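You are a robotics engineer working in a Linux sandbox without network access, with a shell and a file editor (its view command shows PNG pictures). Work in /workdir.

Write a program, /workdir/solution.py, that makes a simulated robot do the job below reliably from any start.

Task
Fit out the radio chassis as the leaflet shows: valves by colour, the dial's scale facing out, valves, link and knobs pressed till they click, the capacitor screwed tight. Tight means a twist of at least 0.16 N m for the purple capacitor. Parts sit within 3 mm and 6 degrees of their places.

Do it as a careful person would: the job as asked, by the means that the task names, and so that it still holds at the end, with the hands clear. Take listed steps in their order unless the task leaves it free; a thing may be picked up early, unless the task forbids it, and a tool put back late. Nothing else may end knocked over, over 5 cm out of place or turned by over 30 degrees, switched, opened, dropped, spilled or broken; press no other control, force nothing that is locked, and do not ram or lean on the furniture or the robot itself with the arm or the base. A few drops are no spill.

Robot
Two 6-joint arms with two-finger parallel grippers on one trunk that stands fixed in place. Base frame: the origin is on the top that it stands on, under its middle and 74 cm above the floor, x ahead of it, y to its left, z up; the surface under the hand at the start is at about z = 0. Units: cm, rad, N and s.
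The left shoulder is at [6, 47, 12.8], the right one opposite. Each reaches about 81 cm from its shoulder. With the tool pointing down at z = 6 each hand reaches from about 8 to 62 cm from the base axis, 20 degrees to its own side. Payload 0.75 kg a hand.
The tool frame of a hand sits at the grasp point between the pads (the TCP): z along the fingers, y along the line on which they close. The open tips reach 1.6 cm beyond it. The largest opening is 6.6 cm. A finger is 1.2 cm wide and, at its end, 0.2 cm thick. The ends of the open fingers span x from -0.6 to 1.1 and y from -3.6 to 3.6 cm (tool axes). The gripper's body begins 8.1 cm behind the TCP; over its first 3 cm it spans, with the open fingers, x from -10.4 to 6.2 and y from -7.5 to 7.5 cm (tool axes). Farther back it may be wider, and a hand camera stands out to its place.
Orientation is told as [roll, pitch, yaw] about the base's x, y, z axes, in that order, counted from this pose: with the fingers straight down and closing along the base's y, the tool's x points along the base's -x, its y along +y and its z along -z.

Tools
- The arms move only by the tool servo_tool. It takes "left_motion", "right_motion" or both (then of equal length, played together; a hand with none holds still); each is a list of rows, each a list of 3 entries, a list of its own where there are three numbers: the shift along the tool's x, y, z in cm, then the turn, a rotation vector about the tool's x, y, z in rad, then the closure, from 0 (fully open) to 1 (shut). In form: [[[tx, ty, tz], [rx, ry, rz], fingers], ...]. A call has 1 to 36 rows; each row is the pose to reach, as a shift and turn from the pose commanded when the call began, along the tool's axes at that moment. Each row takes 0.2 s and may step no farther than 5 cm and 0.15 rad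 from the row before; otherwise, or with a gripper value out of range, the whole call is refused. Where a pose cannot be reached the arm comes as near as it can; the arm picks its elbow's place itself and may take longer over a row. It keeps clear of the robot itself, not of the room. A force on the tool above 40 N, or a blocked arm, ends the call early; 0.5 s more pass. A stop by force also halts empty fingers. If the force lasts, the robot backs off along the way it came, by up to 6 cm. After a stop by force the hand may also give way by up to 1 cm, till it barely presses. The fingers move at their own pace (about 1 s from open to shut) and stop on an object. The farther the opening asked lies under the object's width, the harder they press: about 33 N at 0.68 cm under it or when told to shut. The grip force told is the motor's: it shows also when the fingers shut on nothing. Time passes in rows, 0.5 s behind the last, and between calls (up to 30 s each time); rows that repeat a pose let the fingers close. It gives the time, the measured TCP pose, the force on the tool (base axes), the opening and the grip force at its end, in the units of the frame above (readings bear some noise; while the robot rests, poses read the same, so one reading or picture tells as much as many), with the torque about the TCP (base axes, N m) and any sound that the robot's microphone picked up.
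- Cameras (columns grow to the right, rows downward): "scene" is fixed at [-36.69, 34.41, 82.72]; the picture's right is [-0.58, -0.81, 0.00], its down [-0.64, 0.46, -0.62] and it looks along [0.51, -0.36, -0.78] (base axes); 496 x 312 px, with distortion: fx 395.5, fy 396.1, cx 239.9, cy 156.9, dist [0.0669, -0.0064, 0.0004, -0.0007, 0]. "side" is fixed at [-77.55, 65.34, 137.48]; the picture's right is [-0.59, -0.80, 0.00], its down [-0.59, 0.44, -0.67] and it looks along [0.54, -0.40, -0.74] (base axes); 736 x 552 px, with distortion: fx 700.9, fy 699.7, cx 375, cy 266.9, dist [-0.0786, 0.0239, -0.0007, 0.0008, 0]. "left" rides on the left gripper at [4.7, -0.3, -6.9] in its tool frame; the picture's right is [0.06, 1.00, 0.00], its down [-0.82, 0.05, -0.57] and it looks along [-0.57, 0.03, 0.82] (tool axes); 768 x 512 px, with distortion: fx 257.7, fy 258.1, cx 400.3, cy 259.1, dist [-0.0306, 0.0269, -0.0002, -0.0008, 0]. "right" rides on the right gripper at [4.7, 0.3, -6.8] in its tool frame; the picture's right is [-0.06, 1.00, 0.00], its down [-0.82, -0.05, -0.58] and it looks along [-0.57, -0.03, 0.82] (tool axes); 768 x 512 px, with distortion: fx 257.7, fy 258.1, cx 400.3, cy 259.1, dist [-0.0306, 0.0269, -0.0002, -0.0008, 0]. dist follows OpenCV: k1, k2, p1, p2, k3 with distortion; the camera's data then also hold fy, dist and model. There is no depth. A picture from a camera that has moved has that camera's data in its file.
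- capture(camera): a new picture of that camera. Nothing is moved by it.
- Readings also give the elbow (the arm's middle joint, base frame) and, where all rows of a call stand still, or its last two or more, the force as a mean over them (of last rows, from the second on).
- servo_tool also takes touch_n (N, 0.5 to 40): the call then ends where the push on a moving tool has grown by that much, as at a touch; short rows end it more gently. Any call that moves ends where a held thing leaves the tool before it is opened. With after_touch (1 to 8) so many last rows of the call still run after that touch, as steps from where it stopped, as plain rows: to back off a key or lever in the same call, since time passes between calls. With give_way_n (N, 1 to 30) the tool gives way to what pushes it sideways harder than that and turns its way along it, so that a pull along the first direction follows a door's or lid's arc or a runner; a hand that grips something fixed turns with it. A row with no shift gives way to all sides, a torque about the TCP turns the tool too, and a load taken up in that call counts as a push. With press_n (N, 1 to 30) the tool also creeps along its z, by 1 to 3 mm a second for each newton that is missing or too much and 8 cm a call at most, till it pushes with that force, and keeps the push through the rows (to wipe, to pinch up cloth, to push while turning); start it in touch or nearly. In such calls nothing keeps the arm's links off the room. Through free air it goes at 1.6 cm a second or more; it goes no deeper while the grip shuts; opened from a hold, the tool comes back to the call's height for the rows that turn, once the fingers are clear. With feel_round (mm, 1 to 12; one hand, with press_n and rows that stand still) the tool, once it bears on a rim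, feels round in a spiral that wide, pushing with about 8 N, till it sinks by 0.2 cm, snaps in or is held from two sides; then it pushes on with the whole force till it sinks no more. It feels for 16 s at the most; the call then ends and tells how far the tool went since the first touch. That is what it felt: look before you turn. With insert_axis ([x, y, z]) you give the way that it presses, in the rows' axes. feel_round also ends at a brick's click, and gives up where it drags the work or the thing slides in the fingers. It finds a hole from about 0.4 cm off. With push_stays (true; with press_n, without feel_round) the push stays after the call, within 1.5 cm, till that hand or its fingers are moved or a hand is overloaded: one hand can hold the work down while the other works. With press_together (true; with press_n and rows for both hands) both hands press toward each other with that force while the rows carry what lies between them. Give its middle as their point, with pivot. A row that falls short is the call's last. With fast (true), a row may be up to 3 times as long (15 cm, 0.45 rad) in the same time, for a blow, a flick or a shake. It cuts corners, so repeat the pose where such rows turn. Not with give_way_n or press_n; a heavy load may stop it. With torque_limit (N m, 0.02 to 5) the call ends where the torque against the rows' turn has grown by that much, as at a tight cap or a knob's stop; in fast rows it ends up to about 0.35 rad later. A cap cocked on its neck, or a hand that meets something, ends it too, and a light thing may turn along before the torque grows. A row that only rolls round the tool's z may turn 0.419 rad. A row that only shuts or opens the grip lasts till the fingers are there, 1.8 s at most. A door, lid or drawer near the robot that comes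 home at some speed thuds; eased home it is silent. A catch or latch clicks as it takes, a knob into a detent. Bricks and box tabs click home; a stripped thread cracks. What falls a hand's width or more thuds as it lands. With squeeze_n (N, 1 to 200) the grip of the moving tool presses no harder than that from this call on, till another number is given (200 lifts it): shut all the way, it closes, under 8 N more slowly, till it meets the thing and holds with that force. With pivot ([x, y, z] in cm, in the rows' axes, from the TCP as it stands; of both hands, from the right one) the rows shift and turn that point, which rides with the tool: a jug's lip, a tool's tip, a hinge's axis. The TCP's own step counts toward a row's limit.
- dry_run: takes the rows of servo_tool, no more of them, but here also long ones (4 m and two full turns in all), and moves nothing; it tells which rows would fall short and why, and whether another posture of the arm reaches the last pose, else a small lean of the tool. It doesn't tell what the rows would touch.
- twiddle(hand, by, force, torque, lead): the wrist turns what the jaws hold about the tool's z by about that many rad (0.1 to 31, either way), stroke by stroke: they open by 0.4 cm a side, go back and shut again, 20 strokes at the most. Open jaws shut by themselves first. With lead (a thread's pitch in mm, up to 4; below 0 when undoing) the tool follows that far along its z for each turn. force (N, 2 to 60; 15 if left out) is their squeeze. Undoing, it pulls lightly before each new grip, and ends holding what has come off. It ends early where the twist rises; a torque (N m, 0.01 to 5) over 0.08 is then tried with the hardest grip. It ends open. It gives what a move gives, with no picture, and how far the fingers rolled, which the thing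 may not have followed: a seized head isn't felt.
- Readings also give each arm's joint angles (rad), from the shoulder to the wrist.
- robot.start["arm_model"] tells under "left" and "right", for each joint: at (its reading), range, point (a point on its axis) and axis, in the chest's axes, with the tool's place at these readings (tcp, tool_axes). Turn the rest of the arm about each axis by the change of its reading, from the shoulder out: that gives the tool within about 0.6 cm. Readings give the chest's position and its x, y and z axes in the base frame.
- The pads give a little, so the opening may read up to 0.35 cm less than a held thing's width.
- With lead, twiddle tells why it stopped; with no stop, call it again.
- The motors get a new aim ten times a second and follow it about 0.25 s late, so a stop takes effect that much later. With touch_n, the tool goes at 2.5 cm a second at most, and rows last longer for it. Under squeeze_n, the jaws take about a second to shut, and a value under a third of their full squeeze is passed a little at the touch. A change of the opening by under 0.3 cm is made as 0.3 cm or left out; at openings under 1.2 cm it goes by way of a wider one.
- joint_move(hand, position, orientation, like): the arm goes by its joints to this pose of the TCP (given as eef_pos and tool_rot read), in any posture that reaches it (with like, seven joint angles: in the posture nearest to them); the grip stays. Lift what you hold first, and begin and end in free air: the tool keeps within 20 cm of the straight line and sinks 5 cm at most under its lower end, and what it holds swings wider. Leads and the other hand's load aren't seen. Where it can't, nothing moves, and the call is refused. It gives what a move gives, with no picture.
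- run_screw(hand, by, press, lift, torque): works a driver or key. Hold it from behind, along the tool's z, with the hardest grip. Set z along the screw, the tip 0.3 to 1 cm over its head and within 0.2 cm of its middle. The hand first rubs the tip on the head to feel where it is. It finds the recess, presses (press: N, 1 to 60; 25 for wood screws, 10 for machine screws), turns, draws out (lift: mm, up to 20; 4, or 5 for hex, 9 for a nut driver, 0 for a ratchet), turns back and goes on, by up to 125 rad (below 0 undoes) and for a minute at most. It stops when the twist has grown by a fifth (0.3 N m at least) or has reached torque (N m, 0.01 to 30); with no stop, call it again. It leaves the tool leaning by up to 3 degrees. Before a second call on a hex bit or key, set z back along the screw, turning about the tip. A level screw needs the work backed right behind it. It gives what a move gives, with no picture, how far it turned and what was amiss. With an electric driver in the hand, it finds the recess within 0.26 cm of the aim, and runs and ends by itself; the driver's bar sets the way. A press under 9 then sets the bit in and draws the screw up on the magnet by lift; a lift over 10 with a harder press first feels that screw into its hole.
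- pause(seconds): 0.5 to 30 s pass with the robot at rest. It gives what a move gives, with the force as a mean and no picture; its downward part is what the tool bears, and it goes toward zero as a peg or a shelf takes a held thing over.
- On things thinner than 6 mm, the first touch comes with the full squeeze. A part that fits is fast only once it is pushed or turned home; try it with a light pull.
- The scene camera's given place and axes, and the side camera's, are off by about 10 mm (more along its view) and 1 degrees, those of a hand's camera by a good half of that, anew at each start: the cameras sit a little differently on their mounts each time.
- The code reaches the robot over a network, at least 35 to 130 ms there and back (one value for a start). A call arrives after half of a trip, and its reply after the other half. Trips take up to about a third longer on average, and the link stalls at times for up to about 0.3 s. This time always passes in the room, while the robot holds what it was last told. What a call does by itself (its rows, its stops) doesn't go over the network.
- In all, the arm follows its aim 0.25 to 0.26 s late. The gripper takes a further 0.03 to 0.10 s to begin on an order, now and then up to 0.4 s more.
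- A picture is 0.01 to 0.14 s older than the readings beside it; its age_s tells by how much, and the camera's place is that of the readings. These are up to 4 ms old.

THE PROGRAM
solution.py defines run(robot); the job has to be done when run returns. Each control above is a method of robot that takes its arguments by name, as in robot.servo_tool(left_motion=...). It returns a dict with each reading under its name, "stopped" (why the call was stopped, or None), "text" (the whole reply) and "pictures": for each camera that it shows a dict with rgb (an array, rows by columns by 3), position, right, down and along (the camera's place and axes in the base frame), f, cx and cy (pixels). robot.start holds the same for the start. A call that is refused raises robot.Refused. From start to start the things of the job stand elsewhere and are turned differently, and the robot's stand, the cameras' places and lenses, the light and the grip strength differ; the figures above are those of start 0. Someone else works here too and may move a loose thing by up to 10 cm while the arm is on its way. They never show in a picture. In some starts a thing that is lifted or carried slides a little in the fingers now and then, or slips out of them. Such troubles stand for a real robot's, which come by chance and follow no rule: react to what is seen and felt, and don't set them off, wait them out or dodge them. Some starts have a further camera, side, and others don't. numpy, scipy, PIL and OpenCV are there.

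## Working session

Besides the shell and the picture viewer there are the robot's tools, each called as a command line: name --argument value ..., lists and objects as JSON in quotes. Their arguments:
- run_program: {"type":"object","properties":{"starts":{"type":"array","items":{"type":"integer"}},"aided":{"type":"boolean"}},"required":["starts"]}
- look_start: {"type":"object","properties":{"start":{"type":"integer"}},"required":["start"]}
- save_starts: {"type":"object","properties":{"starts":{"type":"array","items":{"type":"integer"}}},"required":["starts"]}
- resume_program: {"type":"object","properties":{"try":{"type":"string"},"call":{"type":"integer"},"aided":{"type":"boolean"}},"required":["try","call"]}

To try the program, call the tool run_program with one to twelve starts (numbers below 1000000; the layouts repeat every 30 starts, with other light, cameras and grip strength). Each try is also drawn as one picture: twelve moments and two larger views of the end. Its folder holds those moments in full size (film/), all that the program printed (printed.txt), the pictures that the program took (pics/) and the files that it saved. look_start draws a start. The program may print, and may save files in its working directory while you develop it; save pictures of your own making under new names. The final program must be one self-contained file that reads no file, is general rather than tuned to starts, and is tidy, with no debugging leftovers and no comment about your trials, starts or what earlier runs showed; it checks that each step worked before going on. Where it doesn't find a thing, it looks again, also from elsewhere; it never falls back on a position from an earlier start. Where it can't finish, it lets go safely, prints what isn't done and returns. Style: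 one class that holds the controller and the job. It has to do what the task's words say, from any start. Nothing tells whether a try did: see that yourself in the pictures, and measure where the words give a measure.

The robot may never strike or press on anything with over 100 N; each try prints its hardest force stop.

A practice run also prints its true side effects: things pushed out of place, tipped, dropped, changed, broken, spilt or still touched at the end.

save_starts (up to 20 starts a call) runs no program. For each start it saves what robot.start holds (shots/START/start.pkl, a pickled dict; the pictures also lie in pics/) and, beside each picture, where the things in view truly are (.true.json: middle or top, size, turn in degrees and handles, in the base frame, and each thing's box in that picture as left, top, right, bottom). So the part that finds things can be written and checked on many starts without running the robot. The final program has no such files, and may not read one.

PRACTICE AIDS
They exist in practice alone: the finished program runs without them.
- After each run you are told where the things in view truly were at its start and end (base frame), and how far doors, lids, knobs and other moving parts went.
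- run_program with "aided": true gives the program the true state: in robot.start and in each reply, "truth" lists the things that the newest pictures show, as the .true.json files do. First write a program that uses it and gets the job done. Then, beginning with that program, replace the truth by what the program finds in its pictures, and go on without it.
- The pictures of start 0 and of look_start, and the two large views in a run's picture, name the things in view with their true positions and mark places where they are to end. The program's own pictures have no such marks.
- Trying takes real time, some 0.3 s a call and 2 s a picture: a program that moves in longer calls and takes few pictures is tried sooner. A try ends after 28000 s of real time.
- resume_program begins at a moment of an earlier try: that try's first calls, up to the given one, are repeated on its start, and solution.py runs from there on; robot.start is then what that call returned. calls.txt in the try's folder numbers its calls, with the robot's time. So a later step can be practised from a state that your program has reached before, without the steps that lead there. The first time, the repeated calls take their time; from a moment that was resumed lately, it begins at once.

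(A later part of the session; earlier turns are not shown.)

run_program --starts '[30,31,35,36,39,41,42,44,45,47]' --aided true

```text
start 30: the program ran to its end; ended at 881 s after 624 calls; force stops 0; side effects: none; picture: runs/016_start30/film.png
truly, at the start (base frame, cm): copper valve shield middle [3.0, 23.7, 3.3], turned -117.0 degrees; square coil can middle [31.8, -20.1, 2.9], turned -96.0 degrees; square coil can middle [24.5, -24.5, 2.9], turned -68.0 degrees; tuning dial plate middle [16.6, -32.8, 3.4], turned -101.0 degrees; red radio valve middle [22.4, 27.7, 4.8], turned -94.0 degrees; yellow radio valve middle [29.1, 33.4, 5.4], turned -94.0 degrees; green radio valve middle [22.9, 33.8, 4.5], turned -94.0 degrees; blue radio valve middle [28.2, 21.0, 5.2], turned -94.0 degrees; white radio valve middle [28.6, 27.2, 5.8], turned -94.0 degrees; voltage link middle [22.0, 21.5, 2.5], turned -94.0 degrees; purple capacitor middle [34.2, -30.1, 3.0], turned -115.0 degrees; radio knob middle [8.7, -22.3, 1.0], turned -96.0 degrees; radio knob middle [16.9, -20.2, 1.0], turned -98.0 degrees; radio knob middle [5.0, -30.0, 1.0], turned -110.0 degrees; radio leaflet middle [49.4, 0.7, 13.3], turned -77.0 degrees; radio chassis middle [19.0, 0.0, 4.6], turned -90.0 degrees
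truly, at the end (base frame, cm): copper valve shield middle [19.4, 0.0, 7.7], turned -147.0 degrees; square coil can middle [25.8, 6.5, 7.1], turned -90.0 degrees; square coil can middle [25.7, 13.0, 7.1], turned -180.0 degrees; tuning dial plate middle [12.3, 7.9, 7.0], turned -90.0 degrees; red radio valve middle [19.4, 12.4, 8.4], turned -138.0 degrees; yellow radio valve middle [19.4, 6.2, 9.1], turned -19.0 degrees; green radio valve middle [19.4, 0.0, 8.1], turned -94.0 degrees; blue radio valve middle [19.4, -6.2, 8.8], turned -99.0 degrees; white radio valve middle [19.4, -12.4, 9.5], turned 116.0 degrees; voltage link middle [25.8, -5.4, 6.1], turned 145.0 degrees; purple capacitor middle [25.8, 0.4, 7.4], turned -85.0 degrees; radio knob middle [12.8, -3.0, 5.7], turned -141.0 degrees; radio knob middle [12.8, -13.4, 5.7], turned -158.0 degrees; radio knob middle [12.8, -8.2, 5.7], turned 4.0 degrees; dial block middle [16.5, -32.8, 1.0], turned -101.0 degrees; valve block middle [25.5, 27.4, 1.0], turned -94.0 degrees
The chassis is fitted out.

start 31: the program ran to its end; ended at 1041 s after 784 calls; force stops 0; side effects: none; picture: runs/016_start31/film.png
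truly, at the start (base frame, cm): copper valve shield middle [9.2, 20.4, 3.3], turned -109.0 degrees; square coil can middle [27.2, -22.2, 2.9], turned -89.0 degrees; square coil can middle [26.9, -29.5, 2.9], turned -66.0 degrees; tuning dial plate middle [17.9, -30.7, 3.4], turned -99.0 degrees; red radio valve middle [18.8, 36.2, 4.8], turned -108.0 degrees; yellow radio valve middle [26.6, 40.2, 5.4], turned -108.0 degrees; green radio valve middle [20.7, 42.1, 4.5], turned -108.0 degrees; blue radio valve middle [22.8, 28.4, 5.2], turned -108.0 degrees; white radio valve middle [24.7, 34.3, 5.8], turned -108.0 degrees; voltage link middle [16.9, 30.3, 2.5], turned -108.0 degrees; purple capacitor middle [34.1, -35.5, 3.0], turned -63.0 degrees; radio knob middle [9.0, -20.9, 1.0], turned -86.0 degrees; radio knob middle [10.5, -26.6, 1.0], turned -128.0 degrees; radio knob middle [1.1, -33.6, 1.0], turned -63.0 degrees; radio chassis middle [19.0, 0.0, 4.6], turned -90.0 degrees; radio leaflet middle [45.2, -8.5, 13.3], turned -85.0 degrees
truly, at the end (base frame, cm): copper valve shield middle [19.4, -0.1, 7.7], turned -139.0 degrees; square coil can middle [25.8, 6.5, 7.1], turned -90.0 degrees; square coil can middle [25.8, 13.0, 7.1], turned 180.0 degrees; tuning dial plate middle [12.4, 7.9, 7.0], turned -90.0 degrees; red radio valve middle [19.4, 12.4, 8.5], turned -153.0 degrees; yellow radio valve middle [19.4, 6.2, 9.0], turned 177.0 degrees; green radio valve middle [19.4, 0.0, 8.2], turned -93.0 degrees; blue radio valve middle [19.4, -6.2, 8.8], turned -153.0 degrees; white radio valve middle [19.4, -12.4, 9.5], turned 102.0 degrees; voltage link middle [25.8, -5.4, 6.1], turned 147.0 degrees; purple capacitor middle [25.8, 0.4, 7.4], turned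 -18.0 degrees; radio knob middle [12.8, -13.4, 5.7], turned -149.0 degrees; radio knob middle [12.8, -3.0, 5.7], turned 37.0 degrees; radio knob middle [12.8, -8.2, 5.7], turned 57.0 degrees; valve block middle [21.7, 35.2, 1.0], turned -108.0 degrees; dial block middle [17.9, -30.5, 1.0], turned -98.0 degrees
The chassis is fitted out.

start 35: the program ran to its end; ended at 925 s after 628 calls; force stops 1, the hardest at 40 N; side effects: none; picture: runs/016_start35/film.png
truly, at the start (base frame, cm): copper valve shield middle [7.1, 22.5, 3.3], turned -93.0 degrees; square coil can middle [26.8, -22.9, 2.9], turned -115.0 degrees; square coil can middle [24.0, -36.0, 2.9], turned -82.0 degrees; tuning dial plate middle [17.9, -30.0, 3.4], turned -88.0 degrees; red radio valve middle [24.6, 36.4, 4.8], turned -124.0 degrees; yellow radio valve middle [33.2, 38.1, 5.4], turned -124.0 degrees; green radio valve middle [28.1, 41.6, 4.5], turned -124.0 degrees; blue radio valve middle [26.3, 27.8, 5.2], turned -124.0 degrees; white radio valve middle [29.8, 32.9, 5.8], turned -124.0 degrees; voltage link middle [21.2, 31.3, 2.5], turned -124.0 degrees; purple capacitor middle [35.4, -39.0, 3.0], turned -74.0 degrees; radio knob middle [7.0, -23.4, 1.0], turned -72.0 degrees; radio knob middle [2.3, -17.3, 1.0], turned -106.0 degrees; radio knob middle [7.4, -30.6, 1.0], turned -78.0 degrees; valve block middle [27.2, 34.7, 1.0], turned -124.0 degrees; dial block middle [17.9, -30.0, 1.0], turned -88.0 degrees
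truly, at the end (base frame, cm): copper valve shield middle [19.4, -0.1, 7.7], turned -124.0 degrees; square coil can middle [25.8, 12.9, 7.1], turned 90.0 degrees; square coil can middle [25.8, 6.5, 7.1], turned 0.0 degrees; tuning dial plate middle [12.4, 7.9, 7.0], turned -90.0 degrees; red radio valve middle [19.4, 12.4, 8.4], turned 176.0 degrees; yellow radio valve middle [19.4, 6.2, 9.1], turned 161.0 degrees; green radio valve middle [19.4, 0.0, 8.2], turned -93.0 degrees; blue radio valve middle [19.4, -6.2, 8.9], turned -153.0 degrees; white radio valve middle [19.4, -12.4, 9.4], turned 85.0 degrees; voltage link middle [25.8, -5.4, 6.1], turned 146.0 degrees; purple capacitor middle [25.8, 0.4, 7.4], turned -14.0 degrees; radio knob middle [12.8, -3.0, 5.7], turned 77.0 degrees; radio knob middle [12.8, -13.4, 5.7], turned 59.0 degrees; radio knob middle [12.8, -8.2, 5.7], turned 72.0 degrees; valve block middle [27.2, 34.7, 1.0], turned -124.0 degrees; dial block middle [17.9, -29.9, 1.0], turned -88.0 degrees
The chassis is fitted out.

start 36: the program ran to its end; ended at 836 s after 570 calls; force stops 0; side effects: none; picture: runs/016_start36/film.png
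truly, at the start (base frame, cm): copper valve shield middle [10.8, 28.7, 3.3], turned -120.0 degrees; square coil can middle [23.9, -26.1, 2.9], turned -98.0 degrees; square coil can middle [37.5, -27.4, 2.9], turned -67.0 degrees; tuning dial plate middle [17.6, -31.2, 3.4], turned -84.0 degrees; red radio valve middle [24.7, 31.7, 4.8], turned -61.0 degrees; yellow radio valve middle [27.0, 40.2, 5.4], turned -61.0 degrees; green radio valve middle [21.6, 37.1, 4.5], turned -61.0 degrees; blue radio valve middle [33.1, 29.4, 5.2], turned -61.0 degrees; white radio valve middle [30.1, 34.8, 5.8], turned -61.0 degrees; voltage link middle [27.7, 26.3, 2.5], turned -61.0 degrees; purple capacitor middle [25.3, -41.8, 3.0], turned -92.0 degrees; radio knob middle [-1.7, -20.3, 1.0], turned -84.0 degrees; radio knob middle [4.7, -28.4, 1.0], turned -120.0 degrees; radio knob middle [-1.2, -28.4, 1.0], turned -103.0 degrees; radio leaflet middle [42.2, -1.2, 13.3], turned -83.0 degrees; radio chassis middle [19.0, 0.0, 4.6], turned -90.0 degrees
truly, at the end (base frame, cm): copper valve shield middle [19.4, 0.0, 7.7], turned -165.0 degrees; square coil can middle [25.8, 13.0, 7.1], turned 91.0 degrees; square coil can middle [25.8, 6.5, 7.1], turned -90.0 degrees; tuning dial plate middle [12.4, 7.9, 7.0], turned -90.0 degrees; red radio valve middle [19.4, 12.3, 8.5], turned -120.0 degrees; yellow radio valve middle [19.4, 6.2, 9.0], turned -1.0 degrees; green radio valve middle [19.4, 0.0, 8.1], turned -105.0 degrees; blue radio valve middle [19.4, -6.2, 8.9], turned -61.0 degrees; white radio valve middle [19.4, -12.4, 9.5], turned 120.0 degrees; voltage link middle [25.8, -5.4, 6.1], turned 149.0 degrees; purple capacitor middle [25.8, 0.4, 7.4], turned -38.0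 degrees; radio knob middle [12.8, -3.0, 5.7], turned 51.0 degrees; radio knob middle [12.8, -13.4, 5.7], turned -165.0 degrees; radio knob middle [12.8, -8.2, 5.7], turned 3.0 degrees; valve block middle [27.4, 33.3, 1.0], turned -61.0 degrees; dial block middle [17.4, -31.3, 1.0], turned -84.0 degrees
The chassis is fitted out.

start 39: the program ran to its end; ended at 822 s after 562 calls; force stops 0; side effects: none; picture: runs/016_start39/film.png
truly, at the start (base frame, cm): copper valve shield middle [4.8, 22.4, 3.3], turned -106.0 degrees; square coil can middle [30.3, -22.3, 2.9], turned -114.0 degrees; square coil can middle [27.8, -35.2, 2.9], turned -88.0 degrees; tuning dial plate middle [19.5, -28.2, 3.4], turned -109.0 degrees; red radio valve middle [17.8, 30.0, 4.8], turned -91.0 degrees; yellow radio valve middle [24.1, 36.1, 5.4], turned -91.0 degrees; green radio valve middle [17.9, 36.2, 4.5], turned -91.0 degrees; blue radio valve middle [23.9, 23.7, 5.2], turned -91.0 degrees; white radio valve middle [24.0, 29.9, 5.8], turned -91.0 degrees; voltage link middle [17.7, 23.8, 2.5], turned -91.0 degrees; purple capacitor middle [35.3, -37.9, 3.0], turned -127.0 degrees; radio knob middle [5.2, -17.8, 1.0], turned -115.0 degrees; radio knob middle [6.6, -26.1, 1.0], turned -61.0 degrees; radio knob middle [20.3, -40.3, 1.0], turned -67.0 degrees; radio leaflet middle [42.0, 7.6, 13.3], turned -84.0 degrees; radio chassis middle [19.0, 0.0, 4.6], turned -90.0 degrees
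truly, at the end (base frame, cm): copper valve shield middle [19.4, -0.1, 7.7], turned -135.0 degrees; square coil can middle [25.8, 13.0, 7.1], turned 90.0 degrees; square coil can middle [25.8, 6.6, 7.1], turned 0.0 degrees; tuning dial plate middle [12.5, 8.0, 7.0], turned -90.0 degrees; red radio valve middle [19.4, 12.3, 8.5], turned -121.0 degrees; yellow radio valve middle [19.4, 6.2, 9.0], turned -152.0 degrees; green radio valve middle [19.4, 0.0, 8.2], turned -91.0 degrees; blue radio valve middle [19.4, -6.2, 8.8], turned -94.0 degrees; white radio valve middle [19.4, -12.4, 9.5], turned 108.0 degrees; voltage link middle [25.8, -5.4, 6.1], turned 149.0 degrees; purple capacitor middle [25.8, 0.4, 7.4], turned -84.0 degrees; radio knob middle [12.8, -13.4, 5.7], turned -22.0 degrees; radio knob middle [12.8, -3.0, 5.7], turned 90.0 degrees; radio knob middle [12.8, -8.2, 5.7], turned 83.0 degrees; valve block middle [20.9, 29.9, 1.0], turned -91.0 degrees; dial block middle [19.5, -28.2, 1.0], turned -109.0 degrees
The chassis is fitted out.

start 41: the program ran to its end; ended at 458 s after 273 calls; force stops 0; side effects: none; picture: runs/016_start41/film.png
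truly, at the start (base frame, cm): copper valve shield middle [12.4, 29.2, 3.3], turned -56.0 degrees; square coil can middle [27.8, -24.9, 2.9], turned -105.0 degrees; square coil can middle [26.8, -37.0, 2.9], turned -111.0 degrees; tuning dial plate middle [17.3, -29.0, 3.4], turned -105.0 degrees; red radio valve middle [19.4, 34.7, 4.8], turned -89.0 degrees; yellow radio valve middle [25.6, 41.0, 5.4], turned -89.0 degrees; green radio valve middle [19.4, 40.9, 4.5], turned -89.0 degrees; blue radio valve middle [25.7, 28.6, 5.2], turned -89.0 degrees; white radio valve middle [25.6, 34.8, 5.8], turned -89.0 degrees; voltage link middle [19.5, 28.5, 2.5], turned -89.0 degrees; purple capacitor middle [37.8, -29.2, 3.0], turned -108.0 degrees; radio knob middle [10.0, -24.0, 1.0], turned -98.0 degrees; radio knob middle [4.4, -25.4, 1.0], turned -118.0 degrees; radio knob middle [-0.8, -35.5, 1.0], turned -76.0 degrees; valve block middle [22.5, 34.7, 1.0], turned -89.0 degrees; dial block middle [17.3, -29.0, 1.0], turned -105.0 degrees
truly, at the end (base frame, cm): copper valve shield middle [12.4, 29.2, 3.3], turned -56.0 degrees; square coil can middle [25.8, 13.0, 7.1], turned 90.0 degrees; square coil can middle [25.8, 6.5, 7.1], turned 90.0 degrees; tuning dial plate middle [17.3, -29.0, 3.4], turned -105.0 degrees; red radio valve middle [19.4, 34.7, 4.8], turned -89.0 degrees; yellow radio valve middle [25.6, 41.0, 5.4], turned -89.0 degrees; green radio valve middle [19.4, 40.9, 4.5], turned -89.0 degrees; blue radio valve middle [25.7, 28.6, 5.2], turned -89.0 degrees; white radio valve middle [25.6, 34.8, 5.8], turned -89.0 degrees; voltage link middle [25.8, -5.4, 6.1], turned 152.0 degrees; purple capacitor middle [25.8, 0.4, 7.4], turned -78.0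 degrees; radio knob middle [10.0, -24.0, 1.0], turned -98.0 degrees; radio knob middle [4.4, -25.4, 1.0], turned -118.0 degrees; radio knob middle [-0.8, -35.5, 1.0], turned -76.0 degrees; valve block middle [22.5, 34.7, 1.0], turned -89.0 degrees; dial block middle [17.3, -29.0, 1.0], turned -105.0 degrees
Stopped: no hand can bring the white to its place. Not fitted: white, blue, green, yellow, red, shield, dial, knob, knob, knob.

start 42: the program ran to its end; ended at 824 s after 573 calls; force stops 0; side effects: none; picture: runs/016_start42/film.png
truly, at the start (base frame, cm): copper valve shield middle [13.0, 27.0, 3.3], turned -97.0 degrees; square coil can middle [25.1, -23.4, 2.9], turned -79.0 degrees; square coil can middle [25.1, -31.0, 2.9], turned -86.0 degrees; tuning dial plate middle [14.5, -25.0, 3.4], turned -86.0 degrees; red radio valve middle [24.6, 34.7, 4.8], turned -102.0 degrees; yellow radio valve middle [31.9, 39.5, 5.4], turned -102.0 degrees; green radio valve middle [25.8, 40.8, 4.5], turned -102.0 degrees; blue radio valve middle [29.4, 27.4, 5.2], turned -102.0 degrees; white radio valve middle [30.6, 33.4, 5.8], turned -102.0 degrees; voltage link middle [23.3, 28.6, 2.5], turned -102.0 degrees; purple capacitor middle [25.4, -42.4, 3.0], turned -111.0 degrees; radio knob middle [-0.8, -22.1, 1.0], turned -125.0 degrees; radio knob middle [-0.1, -30.2, 1.0], turned -85.0 degrees; radio knob middle [20.2, -37.2, 1.0], turned -87.0 degrees; valve block middle [27.6, 34.1, 1.0], turned -102.0 degrees; radio loudspeaker middle [53.0, 48.0, 3.4], turned -75.0 degrees
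truly, at the end (base frame, cm): copper valve shield middle [19.5, 0.0, 7.7], turned -142.0 degrees; square coil can middle [25.8, 6.5, 7.1], turned 0.0 degrees; square coil can middle [25.8, 13.0, 7.1], turned 0.0 degrees; tuning dial plate middle [12.4, 7.9, 7.0], turned -90.0 degrees; red radio valve middle [19.4, 12.4, 8.5], turned -161.0 degrees; yellow radio valve middle [19.4, 6.2, 9.0], turned -177.0 degrees; green radio valve middle [19.4, 0.0, 8.1], turned -117.0 degrees; blue radio valve middle [19.4, -6.2, 8.8], turned -147.0 degrees; white radio valve middle [19.4, -12.4, 9.5], turned 109.0 degrees; voltage link middle [25.8, -5.4, 6.1], turned 154.0 degrees; purple capacitor middle [25.8, 0.4, 7.4], turned -66.0 degrees; radio knob middle [12.8, -8.2, 5.7], turned 11.0 degrees; radio knob middle [12.8, -3.0, 5.7], turned 50.0 degrees; radio knob middle [12.8, -13.4, 5.7], turned 93.0 degrees; valve block middle [27.6, 34.1, 1.0], turned -102.0 degrees; dial block middle [14.5, -25.0, 1.0], turned -86.0 degrees
The chassis is fitted out.

start 44: the program ran to its end; ended at 984 s after 705 calls; force stops 2, the hardest at 42 N; side effects: none; picture: runs/016_start44/film.png
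truly, at the start (base frame, cm): copper valve shield middle [11.0, 22.4, 3.3], turned -75.0 degrees; square coil can middle [25.3, -20.3, 2.9], turned -110.0 degrees; square coil can middle [26.8, -27.9, 2.9], turned -99.0 degrees; tuning dial plate middle [17.5, -30.9, 3.4], turned -82.0 degrees; red radio valve middle [22.4, 29.3, 4.8], turned -80.0 degrees; yellow radio valve middle [27.5, 36.4, 5.4], turned -80.0 degrees; green radio valve middle [21.4, 35.4, 4.5], turned -80.0 degrees; blue radio valve middle [29.6, 24.2, 5.2], turned -80.0 degrees; white radio valve middle [28.6, 30.3, 5.8], turned -80.0 degrees; voltage link middle [23.5, 23.2, 2.5], turned -80.0 degrees; purple capacitor middle [38.6, -35.7, 3.0], turned -78.0 degrees; radio knob middle [7.6, -21.3, 1.0], turned -55.0 degrees; radio knob middle [2.0, -19.5, 1.0], turned -128.0 degrees; radio knob middle [2.9, -31.8, 1.0], turned -88.0 degrees; radio chassis middle [19.0, 0.0, 4.6], turned -90.0 degrees; radio leaflet middle [46.5, 0.8, 13.3], turned -83.0 degrees
truly, at the end (base frame, cm): copper valve shield middle [19.5, 0.0, 7.7], turned -120.0 degrees; square coil can middle [25.8, 13.0, 7.1], turned 90.0 degrees; square coil can middle [25.8, 6.6, 7.1], turned -90.0 degrees; tuning dial plate middle [12.4, 7.9, 7.0], turned -90.0 degrees; red radio valve middle [19.4, 12.4, 8.5], turned -125.0 degrees; yellow radio valve middle [19.4, 6.2, 9.0], turned -139.0 degrees; green radio valve middle [19.4, 0.0, 8.2], turned -94.0 degrees; blue radio valve middle [19.4, -6.2, 8.9], turned -81.0 degrees; white radio valve middle [19.4, -12.4, 9.5], turned 113.0 degrees; voltage link middle [25.8, -5.4, 6.1], turned 143.0 degrees; purple capacitor middle [25.8, 0.4, 7.4], turned -32.0 degrees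; radio knob middle [12.8, -13.4, 5.7], turned 110.0 degrees; radio knob middle [12.8, -8.2, 5.7], turned 22.0 degrees; radio knob middle [12.8, -3.0, 5.7], turned 48.0 degrees; dial block middle [17.5, -30.9, 1.0], turned -81.0 degrees; valve block middle [25.5, 29.8, 1.0], turned -80.0 degrees
The chassis is fitted out.

start 45: the program ran to its end; ended at 1486 s after 1181 calls; force stops 0; side effects: none; picture: runs/016_start45/film.png
truly, at the start (base frame, cm): copper valve shield middle [2.6, 19.2, 3.3], turned -98.0 degrees; square coil can middle [29.3, -21.0, 2.9], turned -82.0 degrees; square coil can middle [27.0, -26.6, 2.9], turned -63.0 degrees; tuning dial plate middle [18.6, -21.3, 3.4], turned -108.0 degrees; red radio valve middle [21.0, 33.8, 4.8], turned -84.0 degrees; yellow radio valve middle [26.6, 40.6, 5.4], turned -84.0 degrees; green radio valve middle [20.4, 40.0, 4.5], turned -84.0 degrees; blue radio valve middle [27.8, 28.2, 5.2], turned -84.0 degrees; white radio valve middle [27.2, 34.4, 5.8], turned -84.0 degrees; voltage link middle [21.6, 27.6, 2.5], turned -84.0 degrees; purple capacitor middle [27.3, -38.6, 3.0], turned -106.0 degrees; radio knob middle [-0.5, -8.6, 1.0], turned -80.0 degrees; radio knob middle [9.7, -17.8, 1.0], turned -125.0 degrees; radio knob middle [-0.8, -32.1, 1.0], turned -84.0 degrees; valve block middle [24.1, 34.1, 1.0], turned -84.0 degrees; radio loudspeaker middle [53.0, 53.0, 3.4], turned -75.0 degrees
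truly, at the end (base frame, cm): copper valve shield middle [19.4, 5.1, 7.7], turned -128.0 degrees; square coil can middle [25.7, 18.1, 7.1], turned 90.0 degrees; square coil can middle [25.7, 11.7, 7.1], turned -180.0 degrees; tuning dial plate middle [12.5, 14.5, 8.4], turned -89.0 degrees; red radio valve middle [19.4, 17.4, 8.5], turned -130.0 degrees; yellow radio valve middle [19.4, 11.2, 9.1], turned -24.0 degrees; green radio valve middle [19.4, 5.0, 8.1], turned -99.0 degrees; blue radio valve middle [19.4, -1.2, 8.9], turned -115.0 degrees; white radio valve middle [19.4, -7.4, 9.5], turned 126.0 degrees; voltage link middle [25.8, -0.4, 6.1], turned 156.0 degrees; purple capacitor middle [25.8, 5.4, 7.4], turned -30.0 degrees; radio knob middle [12.8, -8.4, 5.7], turned -80.0 degrees; radio knob middle [12.8, 2.0, 5.7], turned 41.0 degrees; radio knob middle [12.8, -3.2, 5.7], turned -112.0 degrees; valve block middle [24.1, 34.1, 1.0], turned -84.0 degrees; dial block middle [18.7, -21.3, 1.0], turned -108.0 degrees
The chassis is fitted out.

start 47: the program ran to its end; ended at 838 s after 585 calls; force stops 0; side effects: none; picture: runs/016_start47/film.png
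truly, at the start (base frame, cm): copper valve shield middle [14.1, 22.0, 3.3], turned -121.0 degrees; square coil can middle [28.4, -26.7, 2.9], turned -64.0 degrees; square coil can middle [22.8, -36.8, 2.9], turned -115.0 degrees; tuning dial plate middle [15.5, -26.9, 3.4], turned -102.0 degrees; red radio valve middle [24.4, 32.7, 4.8], turned -75.0 degrees; yellow radio valve middle [28.8, 40.3, 5.4], turned -75.0 degrees; green radio valve middle [22.8, 38.7, 4.5], turned -75.0 degrees; blue radio valve middle [32.0, 28.3, 5.2], turned -75.0 degrees; white radio valve middle [30.4, 34.3, 5.8], turned -75.0 degrees; voltage link middle [26.0, 26.7, 2.5], turned -75.0 degrees; purple capacitor middle [35.0, -37.4, 3.0], turned -70.0 degrees; radio knob middle [1.0, -13.4, 1.0], turned -63.0 degrees; radio knob middle [6.6, -26.9, 1.0], turned -104.0 degrees; radio knob middle [1.6, -31.7, 1.0], turned -94.0 degrees; radio leaflet middle [43.6, -8.8, 13.3], turned -87.0 degrees; radio chassis middle [19.0, 0.0, 4.6], turned -90.0 degrees
truly, at the end (base frame, cm): copper valve shield middle [19.4, 0.0, 7.7], turned -150.0 degrees; square coil can middle [25.8, 13.0, 7.1], turned -180.0 degrees; square coil can middle [25.8, 6.6, 7.1], turned -90.0 degrees; tuning dial plate middle [12.4, 7.9, 7.0], turned -90.0 degrees; red radio valve middle [19.4, 12.4, 8.4], turned -120.0 degrees; yellow radio valve middle [19.4, 6.2, 9.0], turned -151.0 degrees; green radio valve middle [19.4, 0.0, 8.1], turned -89.0 degrees; blue radio valve middle [19.4, -6.2, 8.8], turned -90.0 degrees; white radio valve middle [19.4, -12.4, 9.4], turned 120.0 degrees; voltage link middle [25.8, -5.4, 6.1], turned 151.0 degrees; purple capacitor middle [25.8, 0.4, 7.4], turned -24.0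 degrees; radio knob middle [12.8, -13.4, 5.7], turned -33.0 degrees; radio knob middle [12.8, -8.2, 5.7], turned 29.0 degrees; radio knob middle [12.8, -3.0, 5.7], turned 41.0 degrees; valve block middle [27.4, 33.5, 1.0], turned -75.0 degrees; dial block middle [15.5, -26.9, 1.0], turned -102.0 degrees
The chassis is fitted out.
```

```bash
cd /workdir/runs; grep -h "TROUBLE\|STOP\|LOOK\|END\|HOME.*False\|missing \['" -H 016_*/say.txt | cut -c1-200 | sed 's/\/say.txt//' | awk -F: '{c[$1]++; if(c[$1]<16) print}'
```

```text
016_start30:   STOP 187 stopped in row 19 (right hand): the torque grew by the amount asked; the commanded pose is now the measured one
016_start30:TROUBLE 501 Lost('the knob is not in the fingers') gap 0.0
016_start30:LOOK knob 1 Lost('the knob is not in the fingers')
016_start30:TROUBLE 508 Lost('the knob is not where it was') gap 4.29
016_start30:LOOK knob 2 Lost('the knob is not where it was')
016_start30:END t 881.4 calls 624 cpu 64.644314816 fitted 14
016_start31:   STOP 197 stopped in row 17 (right hand): the torque grew by the amount asked; the commanded pose is now the measured one
016_start31:TROUBLE 609 Trouble('the dial does not go in') gap 0.29
016_start31:LOOK dial 1 Trouble('the dial does not go in')
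016_start31:TROUBLE 743 Lost('the knob is not where it was') gap 4.34
016_start31:LOOK knob 1 Lost('the knob is not where it was')
016_start31:END t 1041.0 calls 784 cpu 66.797391817 fitted 14
016_start35:TROUBLE 119 Lost('the can is not where it was') gap 4.48
016_start35:LOOK can 1 Lost('the can is not where it was')
016_start35:   STOP 244 stopped in row 16 (right hand): the torque grew by the amount asked; the commanded pose is now the measured one
016_start35:   STOP 310 stopped in row 1 (left hand): the force on the tool passed its limit at 40 N (the readings are from after the stop); the commanded pose is now the mea
016_start35:END t 924.6 calls 628 cpu 65.924146001 fitted 14
016_start36:   STOP 196 stopped in row 19 (right hand): the torque grew by the amount asked; the commanded pose is now the measured one
016_start36:END t 836.3 calls 570 cpu 60.957635579 fitted 14
016_start39:   STOP 195 stopped in row 19 (right hand): the torque grew by the amount asked; the commanded pose is now the measured one
016_start39:END t 821.9 calls 562 cpu 61.62775775 fitted 14
016_start41:   STOP 210 stopped in row 18 (right hand): the torque grew by the amount asked; the commanded pose is now the measured one
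016_start41:LOOK white 1 Trouble('no hand can bring the white to its place')
016_start41:LOOK white 2 Trouble('no hand can bring the white to its place')
016_start41:LOOK white 3 Trouble('no hand can bring the white to its place')
016_start41:LOOK white 4 Trouble('no hand can bring the white to its place')
016_start41:LOOK white 5 Trouble('no hand can bring the white to its place')
016_start41:LOOK white 6 Trouble('no hand can bring the white to its place')
016_start41:END t 457.6 calls 273 cpu 44.33465571 fitted 4
016_start42:   STOP 178 stopped in row 19 (right hand): the torque grew by the amount asked; the commanded pose is now the measured one
016_start42:END t 824.1 calls 573 cpu 60.217779537 fitted 14
016_start44:   STOP 188 stopped in row 18 (right hand): the torque grew by the amount asked; the commanded pose is now the measured one
016_start44:   STOP 554 stopped in row 2 (right hand): the force on the tool passed its limit at 42 N (the readings are from after the stop); the commanded pose is now the me
016_start44:   STOP 574 stopped in row 2 (right hand): the force on the tool passed its limit at 41 N (the readings are from after the stop); the commanded pose is now the me
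016_start44:END t 984.2 calls 705 cpu 64.324843011 fitted 14
016_start45:   STOP 250 stopped in row 17 (left hand): the torque grew by the amount asked; the commanded pose is now the measured one
016_start45:TROUBLE 654 Trouble('the dial does not go in') gap 0.3
016_start45:LOOK dial 1 Trouble('the dial does not go in')
016_start45:TROUBLE 781 Trouble('the dial does not go in') gap 0.3
016_start45:LOOK dial 2 Trouble('the dial does not go in')
016_start45:TROUBLE 927 Trouble('the dial does not go in') gap 0.3
016_start45:LOOK dial 3 Trouble('the dial does not go in')
016_start45:END t 1486.4 calls 1181 cpu 77.926879989 fitted 14
016_start47:   STOP 194 stopped in row 17 (right hand): the torque grew by the amount asked; the commanded pose is now the measured one
016_start47:END t 838.0 calls 585 cpu 60.660653356 fitted 14
```

```bash
cd /workdir/runs; sed -n '/STEP 10/,/STEP 11/p' 016_start45/say.txt | cut -c1-170 | head -70; head -20 016_start45/say.txt
```

```text
STEP 10 dial call 510
PLAN dial right lean 0.40 yaw 72/90 cost 2.6 from [ -0.15 -26.14   0.6 ] call 513 t 798 cpu 0.2/56
   look 516 1.2 0.56 shift [-0.36 -0.09  0.06] true-est [ 0.1  -0.07 -0.06] dyaw -0.9 tilt 0
   look 522 0.45 0.45 shift [-0.06  0.1   0.05] true-est [ 0.16 -0.17 -0.12] dyaw -0.6 tilt 0
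   held 527 free 0.32 shift [-0.    0.03  0.09] lean [ 0.2 -0.3  0.4] true-est [ 0.01 -0.17 -0.28] dyaw -0.1 tilt 0 gap 0.3
   refer 36 0.58 shift [ 0.01 -0.19  0.14] rot [ 0.04 -0.16 -0.1 ]
   held 529 over 0.30 shift [-0.04  0.04 -0.06] lean [-0.  -0.8 -0.2] true-est [ 0.15  0.08 -0.56] dyaw 0.0 tilt 0 gap 0.3
   refer 31 0.57 shift [-0.05 -0.04  0.02] rot [ 0.1  -0.04 -0.01]
   held 534 over 0.31 shift [ 0.   -0.03 -0.03] lean [-0.  -0.6 -0.2] true-est [ 0.16  0.15 -0.45] dyaw -0.1 tilt 0 gap 0.3
   refer 31 0.57 shift [ 0.    0.01 -0.03] rot [ 0.19  0.04 -0.08]
   held 539 over 0.33 shift [ 0.03 -0.09 -0.08] lean [ 0.   0.3 -0. ] true-est [ 0.07  0.2  -0.39] dyaw 0.4 tilt 0 gap 0.3
      sink True to 6.6 off [-0.08  0.08] z 6.57
      slot True [-0.09 -0.26  1.86] ([12.4, 12.9, 8.4], [5.6, 11.3], 1)
      sink True to 4.4 off [-0.19 -0.21] z 4.67
      press 4 [-0.18 -0.2   0.44] [-1.0, 1.0, 6.1]
   seat False [-0.18 -0.2   0.44] force [-1.0, 1.0, 6.1]
   refer 45 0.71 shift [-0.04 -0.03  0.01] rot [ 0.09 -0.1  -0.15]
   held 553 over 0.34 shift [0.01 0.02 0.02] lean [ 0.  -0.3 -0. ] true-est [ 0.1   0.18 -0.47] dyaw 0.4 tilt 1 gap 0.3
   refer 34 0.62 shift [ 0.03 -0.   -0.07] rot [ 0.16  0.03 -0.04]
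   held 558 over 0.40 shift [-0.02  0.    0.05] lean [ 0.1 -0.4 -0. ] true-est [ 0.17  0.19 -0.34] dyaw -0.1 tilt 1 gap 0.3
      sink True to 6.6 off [-0.18  0.14] z 6.51
      slot False [-0.08  0.33  2.68] ([12.5, 13.5, 9.3], [6.3, 12.2], 2)
   refer 39 0.70 shift [-0.03  0.02  0.04] rot [ 0.29 -0.12 -0.22]
   held 570 over 0.34 shift [ 0.03  0.   -0.03] lean [ 0.1 -0.2  0.1] true-est [ 0.14  0.2  -0.44] dyaw 0.7 tilt 1 gap 0.3
   refer 46 0.79 shift [-0.02  0.02 -0.03] rot [ 0.16 -0.11 -0.24]
   held 575 over 0.29 shift [-0.02 -0.   -0.  ] lean [ 0.1 -0.2  0. ] true-est [ 0.12  0.12 -0.39] dyaw 0.4 tilt 1 gap 0.3
      sink False to 6.6 off [-0.04  0.34] z 7.33
      slot False [-0.04  0.69  3.13] ([12.8, 13.4, 9.8], [7.0, 12.5], 0)
   refer 41 0.76 shift [-0.01 -0.01  0.  ] rot [ 0.03 -0.09 -0.06]
   held 586 over 0.07 shift [0. 0. 0.] lean [ 0.1 -0.2  0. ] true-est [ 0.15 -0.07 -0.94] dyaw 1.1 tilt 6 gap 0.3
   refer 41 0.75 shift [-0.05  0.    0.  ] rot [ 0.09 -0.04 -0.09]
   held 591 over 0.15 shift [0. 0. 0.] lean [ 0.1 -0.2  0. ] true-est [ 0.22  0.02 -0.96] dyaw 1.3 tilt 7 gap 0.3
      sink False to 6.6 off [-0.06  0.36] z 7.01
      slot False [-0.06  0.71  2.81] ([12.4, 13.6, 9.5], [6.7, 12.2], 1)
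   refer 39 0.76 shift [-0.01  0.02 -0.04] rot [-0.01 -0.03 -0.18]
   held 604 over 0.10 shift [0. 0. 0.] lean [ 0.1 -0.2  0. ] true-est [ 0.29  0.02 -0.9 ] dyaw 1.1 tilt 6 gap 0.3
   refer 48 0.76 shift [0.01 0.02 0.01] rot [-0.04 -0.09  0.  ]
   held 607 over 0.13 shift [0. 0. 0.] lean [ 0.1 -0.2  0. ] true-est [ 0.25  0.02 -0.91] dyaw 1.0 tilt 7 gap 0.3
      sink False to 6.6 off [-0.    0.16] z 7.08
      slot False [-0.    0.51  2.88] ([12.6, 12.9, 9.6], [6.6, 12.5], 2)
   refer 47 0.78 shift [ 0.   -0.01 -0.05] rot [-0.03 -0.03 -0.08]
   held 614 over 0.21 shift [-0.02 -0.17 -1.95] lean [-0.  -0.1 -0.2] true-est [0.29 0.09 0.95] dyaw 1.8 tilt 9 gap 0.3
   refer 38 0.79 shift [-0.04  0.03  0.05] rot [0.   0.03 0.  ]
   held 618 over 0.18 shift [-0.02  0.   -0.02] lean [-0.  -0.1 -0.3] true-est [0.34 0.17 0.8 ] dyaw 1.2 tilt 9 gap 0.3
      sink True to 6.6 off [-0.01 -0.13] z 6.48
      slot True [0.23 0.   1.93] ([13.1, 13.3, 10.6], [7.0, 14.2], 8)
      sink False to 4.4 off [0.23 0.31] z 5.82
   seat False [0.23 0.31 1.62] force [1.3, 2.5, 7.6]
   refer 41 0.84 shift [ 0.04 -0.03 -0.1 ] rot [-0.13  0.1   0.03]
   held 633 over 0.18 shift [-0.01 -0.    0.  ] lean [-0.  -0.1 -0.3] true-est [0.32 0.24 1.26] dyaw 0.6 tilt 6 gap 0.3
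   refer 41 0.84 shift [0.   0.03 0.11] rot [ 0.12 -0.01 -0.09]
   held 638 over 0.18 shift [-0.01 -0.01  0.02] lean [-0.   0.  -0.4] true-est [0.3  0.18 1.05] dyaw 0.6 tilt 7 gap 0.3
      sink True to 6.6 off [-0.16  0.07] z 6.46
      slot True [ 0.07 -0.06  1.77] ([12.6, 13.0, 10.4], [7.0, 13.8], 6)
      sink False to 4.4 off [0.14 0.46] z 5.81
   seat False [0.14 0.46 1.61] force [1.3, 0.7, 2.3]
TROUBLE 654 Trouble('the dial does not go in') gap 0.3
      sink True to 0.72 off [0.   0.03] z 0.64
LOOK dial 1 Trouble('the dial does not go in')
PLAN dial right lean 0.40 yaw 73/90 cost 2.6 from [ -0.56 -26.13   0.72] call 664 t 950 cpu 0.2/60
   look 667 1.2 0.63 shift [ 0.04 -0.35  0.13] true-est [ 0.21  0.28 -0.25] dyaw -0.5 tilt 0
   look 670 0.45 0.51 shift [-0.22 -0.37  0.13] true-est [ 0.44  0.64 -0.38] dyaw -0.5 tilt 0
   held 675 free 0.33 shift [ 0.06  0.21 -0.1 ] lean [ 0.  -0.8  0.1] true-est [ 0.22  0.56 -0.23] dyaw -0.5 tilt 1 gap 0.3
   refer 43 0.69 shift [ 0.1  -0.04  0.01] rot [-0.05 -0.15 -0.13]
   held 677 over 0.27 shift [-0.   -0.02  0.01] lean [-0.  -0.5 -0. ] true-est [-0.05  0.74 -0.32] dyaw -0.2 tilt 1 gap 0.3
      sink True to 6.6 off [-0.07  0.09] z 6.58
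      slot False [0.06 0.04 2.54] ([12.4, 13.7, 9.3], [6.5, 12.2], 1)
   refer 47 0.75 shift [-0.02 -0.02 -0.01] rot [-0.07 -0.02 -0.02]
   held 693 over 0.25 shift [0.   0.02 0.06] lean [ 0.  -0.9  0. ] true-est [ 0.01  0.8  -0.25] dyaw 0.1 tilt 0 gap 0.3
      sink True to 6.6 off [ 0.06 -0.02] z 6.4
   found dial [ -0.15 -26.14   0.6 ] true-est [-0.2539011 -0.1594154  0.       ] dyaw -0.2 tilt 0
   found can [  7.85 -31.74   0.  ] true-est [0.15 0.14 0.  ] dyaw 0.1 tilt 0
   found can [ 10.16 -26.13   0.  ] true-est [0.14 0.13 0.  ] dyaw -0.7 tilt 0
   found capacitor [  8.31 -43.69   0.  ] true-est [-0.01  0.09  0.  ] tilt 0
   found knob [ -9.2  -22.71   0.  ] true-est [-0.1  -0.09  0.  ] tilt 0
   found knob [-19.78 -37.1    0.  ] true-est [-0.02  0.    0.  ] tilt 0
   found knob [-19.47 -13.45   0.  ] true-est [-0.03 -0.15  0.  ] tilt 0
   found shield [-16.54  14.02   0.  ] true-est [0.14 0.18 0.  ] tilt 0
   found link [ 2.56 22.45  0.9 ] true-est [0.04 0.15 0.  ] tilt 0
   found red [ 1.85 28.82  0.9 ] true-est [ 0.15 -0.02  0.  ] tilt 0
   found yellow [ 7.43 35.41  0.9 ] true-est [0.17 0.19 0.  ] tilt 0
   found green [ 1.  35.2  0.9] true-est [ 0.4 -0.2  0. ] tilt 0
   found blue [ 8.65 23.26  0.9 ] true-est [ 0.15 -0.06  0.  ] tilt 0
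   found white [ 8.05 29.5   0.9 ] true-est [ 0.15 -0.1   0.  ] tilt 0
STOCK missing [] ['leaflet', 'block'] cpu 28.7
STEP 0 can call 42
PLAN can relay right lean -0.00 yaw 99/-0 cost 2.7 from [ 10.16 -26.13   0.  ] call 45 t 125 cpu 1.8/38
   look 48 1.2 0.69 shift [0.12 0.1  0.  ] true-est [ 0.02  0.04 -0.  ] dyaw -0.5 tilt 0
   look 52 0.45 0.63 shift [0.02 0.1  0.  ] true-est [ 0.01 -0.07 -0.01] dyaw 0.4 tilt 0
   held 58 free 0.60 shift [-0.01 -0.02  0.06] lean [-0.2  0.1 -0.1] true-est [ 0.04 -0.02 -0.06] dyaw 0.3 tilt 0 gap 3.0
```

```bash
cd /workdir/runs; sed -n '/STEP 11/,/STEP 12/p' 016_start30/say.txt | cut -c1-150 | head -16; echo; grep -B9 -A6 "STOP 554" 016_start44/say.txt | cut -c1-150; echo;  grep -B7 -A5 "STOP 310" 016_start35/say.txt | cut -c1-150; echo; grep -B3 -A3 "TROUBLE 743" 016_start31/say.txt | cut -c1-150; grep -c "sink False\|slot False\|seat False" 016*/say.txt
```

```text
STEP 11 knob call 492
PLAN knob right lean -0.00 yaw 90/-120 cost 2.1 from [-14.09 -29.87   0.  ] call 494 t 722 cpu 1.9/54
   look 497 1.2 0.70 shift [-0.01 -0.01  0.01] true-est [ 0.5   0.18 -0.01] tilt 0
   look 500 0.45 0.08 shift [-0.37 -0.76  0.01] true-est [ 6.67  4.95 -0.02] tilt 0
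TROUBLE 501 Lost('the knob is not in the fingers') gap 0.0
LOOK knob 1 Lost('the knob is not in the fingers')
PLAN knob right lean -0.00 yaw 90/-120 cost 2.1 from [-14.1  -29.88   0.01] call 505 t 740 cpu 1.9/56
   look 508 1.2 0.02 shift [-0.4   0.49  0.01] true-est [ 6.7   3.69 -0.03] tilt 0
TROUBLE 508 Lost('the knob is not where it was') gap 4.29
LOOK knob 2 Lost('the knob is not where it was')
   found knob [ -7.89 -25.65   0.  ] true-est [ 0.09 -0.05  0.  ] tilt 0
STOCK missing [] ['leaflet', 'block'] cpu 0.6
PLAN knob right lean -0.00 yaw 105/60 cost 2.5 from [-10.36 -22.19   0.  ] call 532 t 762 cpu 2.5/60
   look 536 1.2 0.68 shift [ 0.03 -0.09  0.08] true-est [ 0.03 -0.02 -0.08] tilt 0
   look 538 0.45 0.58 shift [-0.05 -0.01  0.02] true-est [ 0.08 -0.01 -0.1 ] tilt 0
   held 543 free 0.52 shift [-0.06  0.09  0.12] lean [-0.  -0.1 -0. ] true-est [ 0.07 -0.14 -0.02] tilt 0 gap 2.67

   held 540 over 0.43 shift [ 0.03 -0.03 -0.05] lean [0.1 0.3 0. ] true-est [0.11 0.   0.09] tilt 1 gap 2.77
   refer 56 0.79 shift [ 0.01  0.02 -0.03] rot [-0.18 -0.04 -0.09]
   held 542 over 0.41 shift [-0.06  0.03  0.01] lean [0.1 0.3 0. ] true-est [0.13 0.04 0.09] tilt 2 gap 2.77
      sink True to 5.6 off [-0.05 -0.19] z 5.7
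      press 8 [-0.07 -0.19  0.9 ] [1.7, 4.1, 10.0]
      press 13 [-0.07 -0.17  0.89] [0.5, 6.0, 14.4]
      press 17 [-0.12 -0.19  0.81] [0.1, 3.0, 17.8]
      press 21 [-0.21 -0.16  0.71] [0.3, 4.6, 21.5]
      press 25 [-0.47 -0.36  0.19] [0.2, 4.5, 24.6]
   STOP 554 stopped in row 2 (right hand): the force on the tool passed its limit at 42 N (the readings are from after the stop); the commanded pose i
      press 29 [-0.47 -0.34  0.14] [0.5, -1.7, 0.2]
      press 4 [-0.47 -0.33  0.15] [-2.8, -7.4, 7.5]
   seat False [-0.47 -0.33  0.15] force [-2.8, -7.4, 7.5]
   refer 61 0.79 shift [ 0.02  0.01 -0.02] rot [-0.06 -0.03  0.02]
   held 557 over 0.08 shift [0. 0. 0.] lean [0.1 0.3 0. ] true-est [ 0.22  0.07 -0.07] tilt 22 gap 2.62
   refer 55 0.76 shift [-0.    0.03 -0.  ] rot [-0.11 -0.01 -0.05]

   seat True [-0.   -0.05 -0.09] force [-0.7, -0.4, 9.1]
   refer 87 0.68 shift [ 0.01  0.04 -0.03] rot [-0.11  0.08 -0.01]
   HOME link True 0.30 [0. 0. 0.] true-est [0. 0. 0.] tilt 0
STEP 4 white call 297
PLAN white left lean 0.38 yaw 90/-60 cost 6.9 from [10.68 33.01  0.9 ] call 299 t 482 cpu 0.3/48
   look 303 1.2 0.43 shift [-0.04 -0.06  0.18] true-est [ 0.16 -0.04 -0.18] tilt 0
   look 309 0.45 0.50 shift [-0.03  0.11  0.01] true-est [ 0.19 -0.15 -0.29] tilt 0
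   STOP 310 stopped in row 1 (left hand): the force on the tool passed its limit at 40 N (the readings are from after the stop); the commanded pose is
   held 317 free 0.29 shift [-0.06 -0.14  0.  ] lean [ 0.   0.5 -0. ] true-est [ 0.22 -0.2   0.06] tilt 0 gap 2.72
   refer 59 0.67 shift [-0.03  0.07 -0.16] rot [-0.15 -0.14  0.04]
   held 320 over 0.32 shift [-0.12  0.05 -0.03] lean [ 0.3  0.6 -0.1] true-est [ 0.01 -0.03  0.28] tilt 2 gap 2.72
   refer 54 0.68 shift [-0.01 -0.01  0.02] rot [-0.05 -0.09 -0.06]
   held 325 over 0.51 shift [-0.17  0.18  0.25] lean [ 0.7  1.1 -0.3] true-est [ 0.12 -0.04 -0.03] tilt 1 gap 2.72

STEP 13 knob call 737
PLAN knob right lean 0.20 yaw 90/45 cost 2.4 from [-10.03 -20.66   0.  ] call 739 t 971 cpu 0.7/64
   look 743 1.2 0.03 shift [-0.23 -0.17  0.03] true-est [-6.54  1.53 -0.03] tilt 0
TROUBLE 743 Lost('the knob is not where it was') gap 4.34
LOOK knob 1 Lost('the knob is not where it was')
   found knob [-16.8  -19.27   0.  ] true-est [ 0.   -0.03  0.  ] tilt 0
STOCK missing [] ['leaflet', 'block'] cpu 0.8
016_start30/say.txt:3
016_start31/say.txt:14
016_start35/say.txt:4
016_start36/say.txt:2
016_start39/say.txt:0
016_start41/say.txt:0
016_start42/say.txt:0
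016_start44/say.txt:9
016_start45/say.txt:36
016_start47/say.txt:5
```

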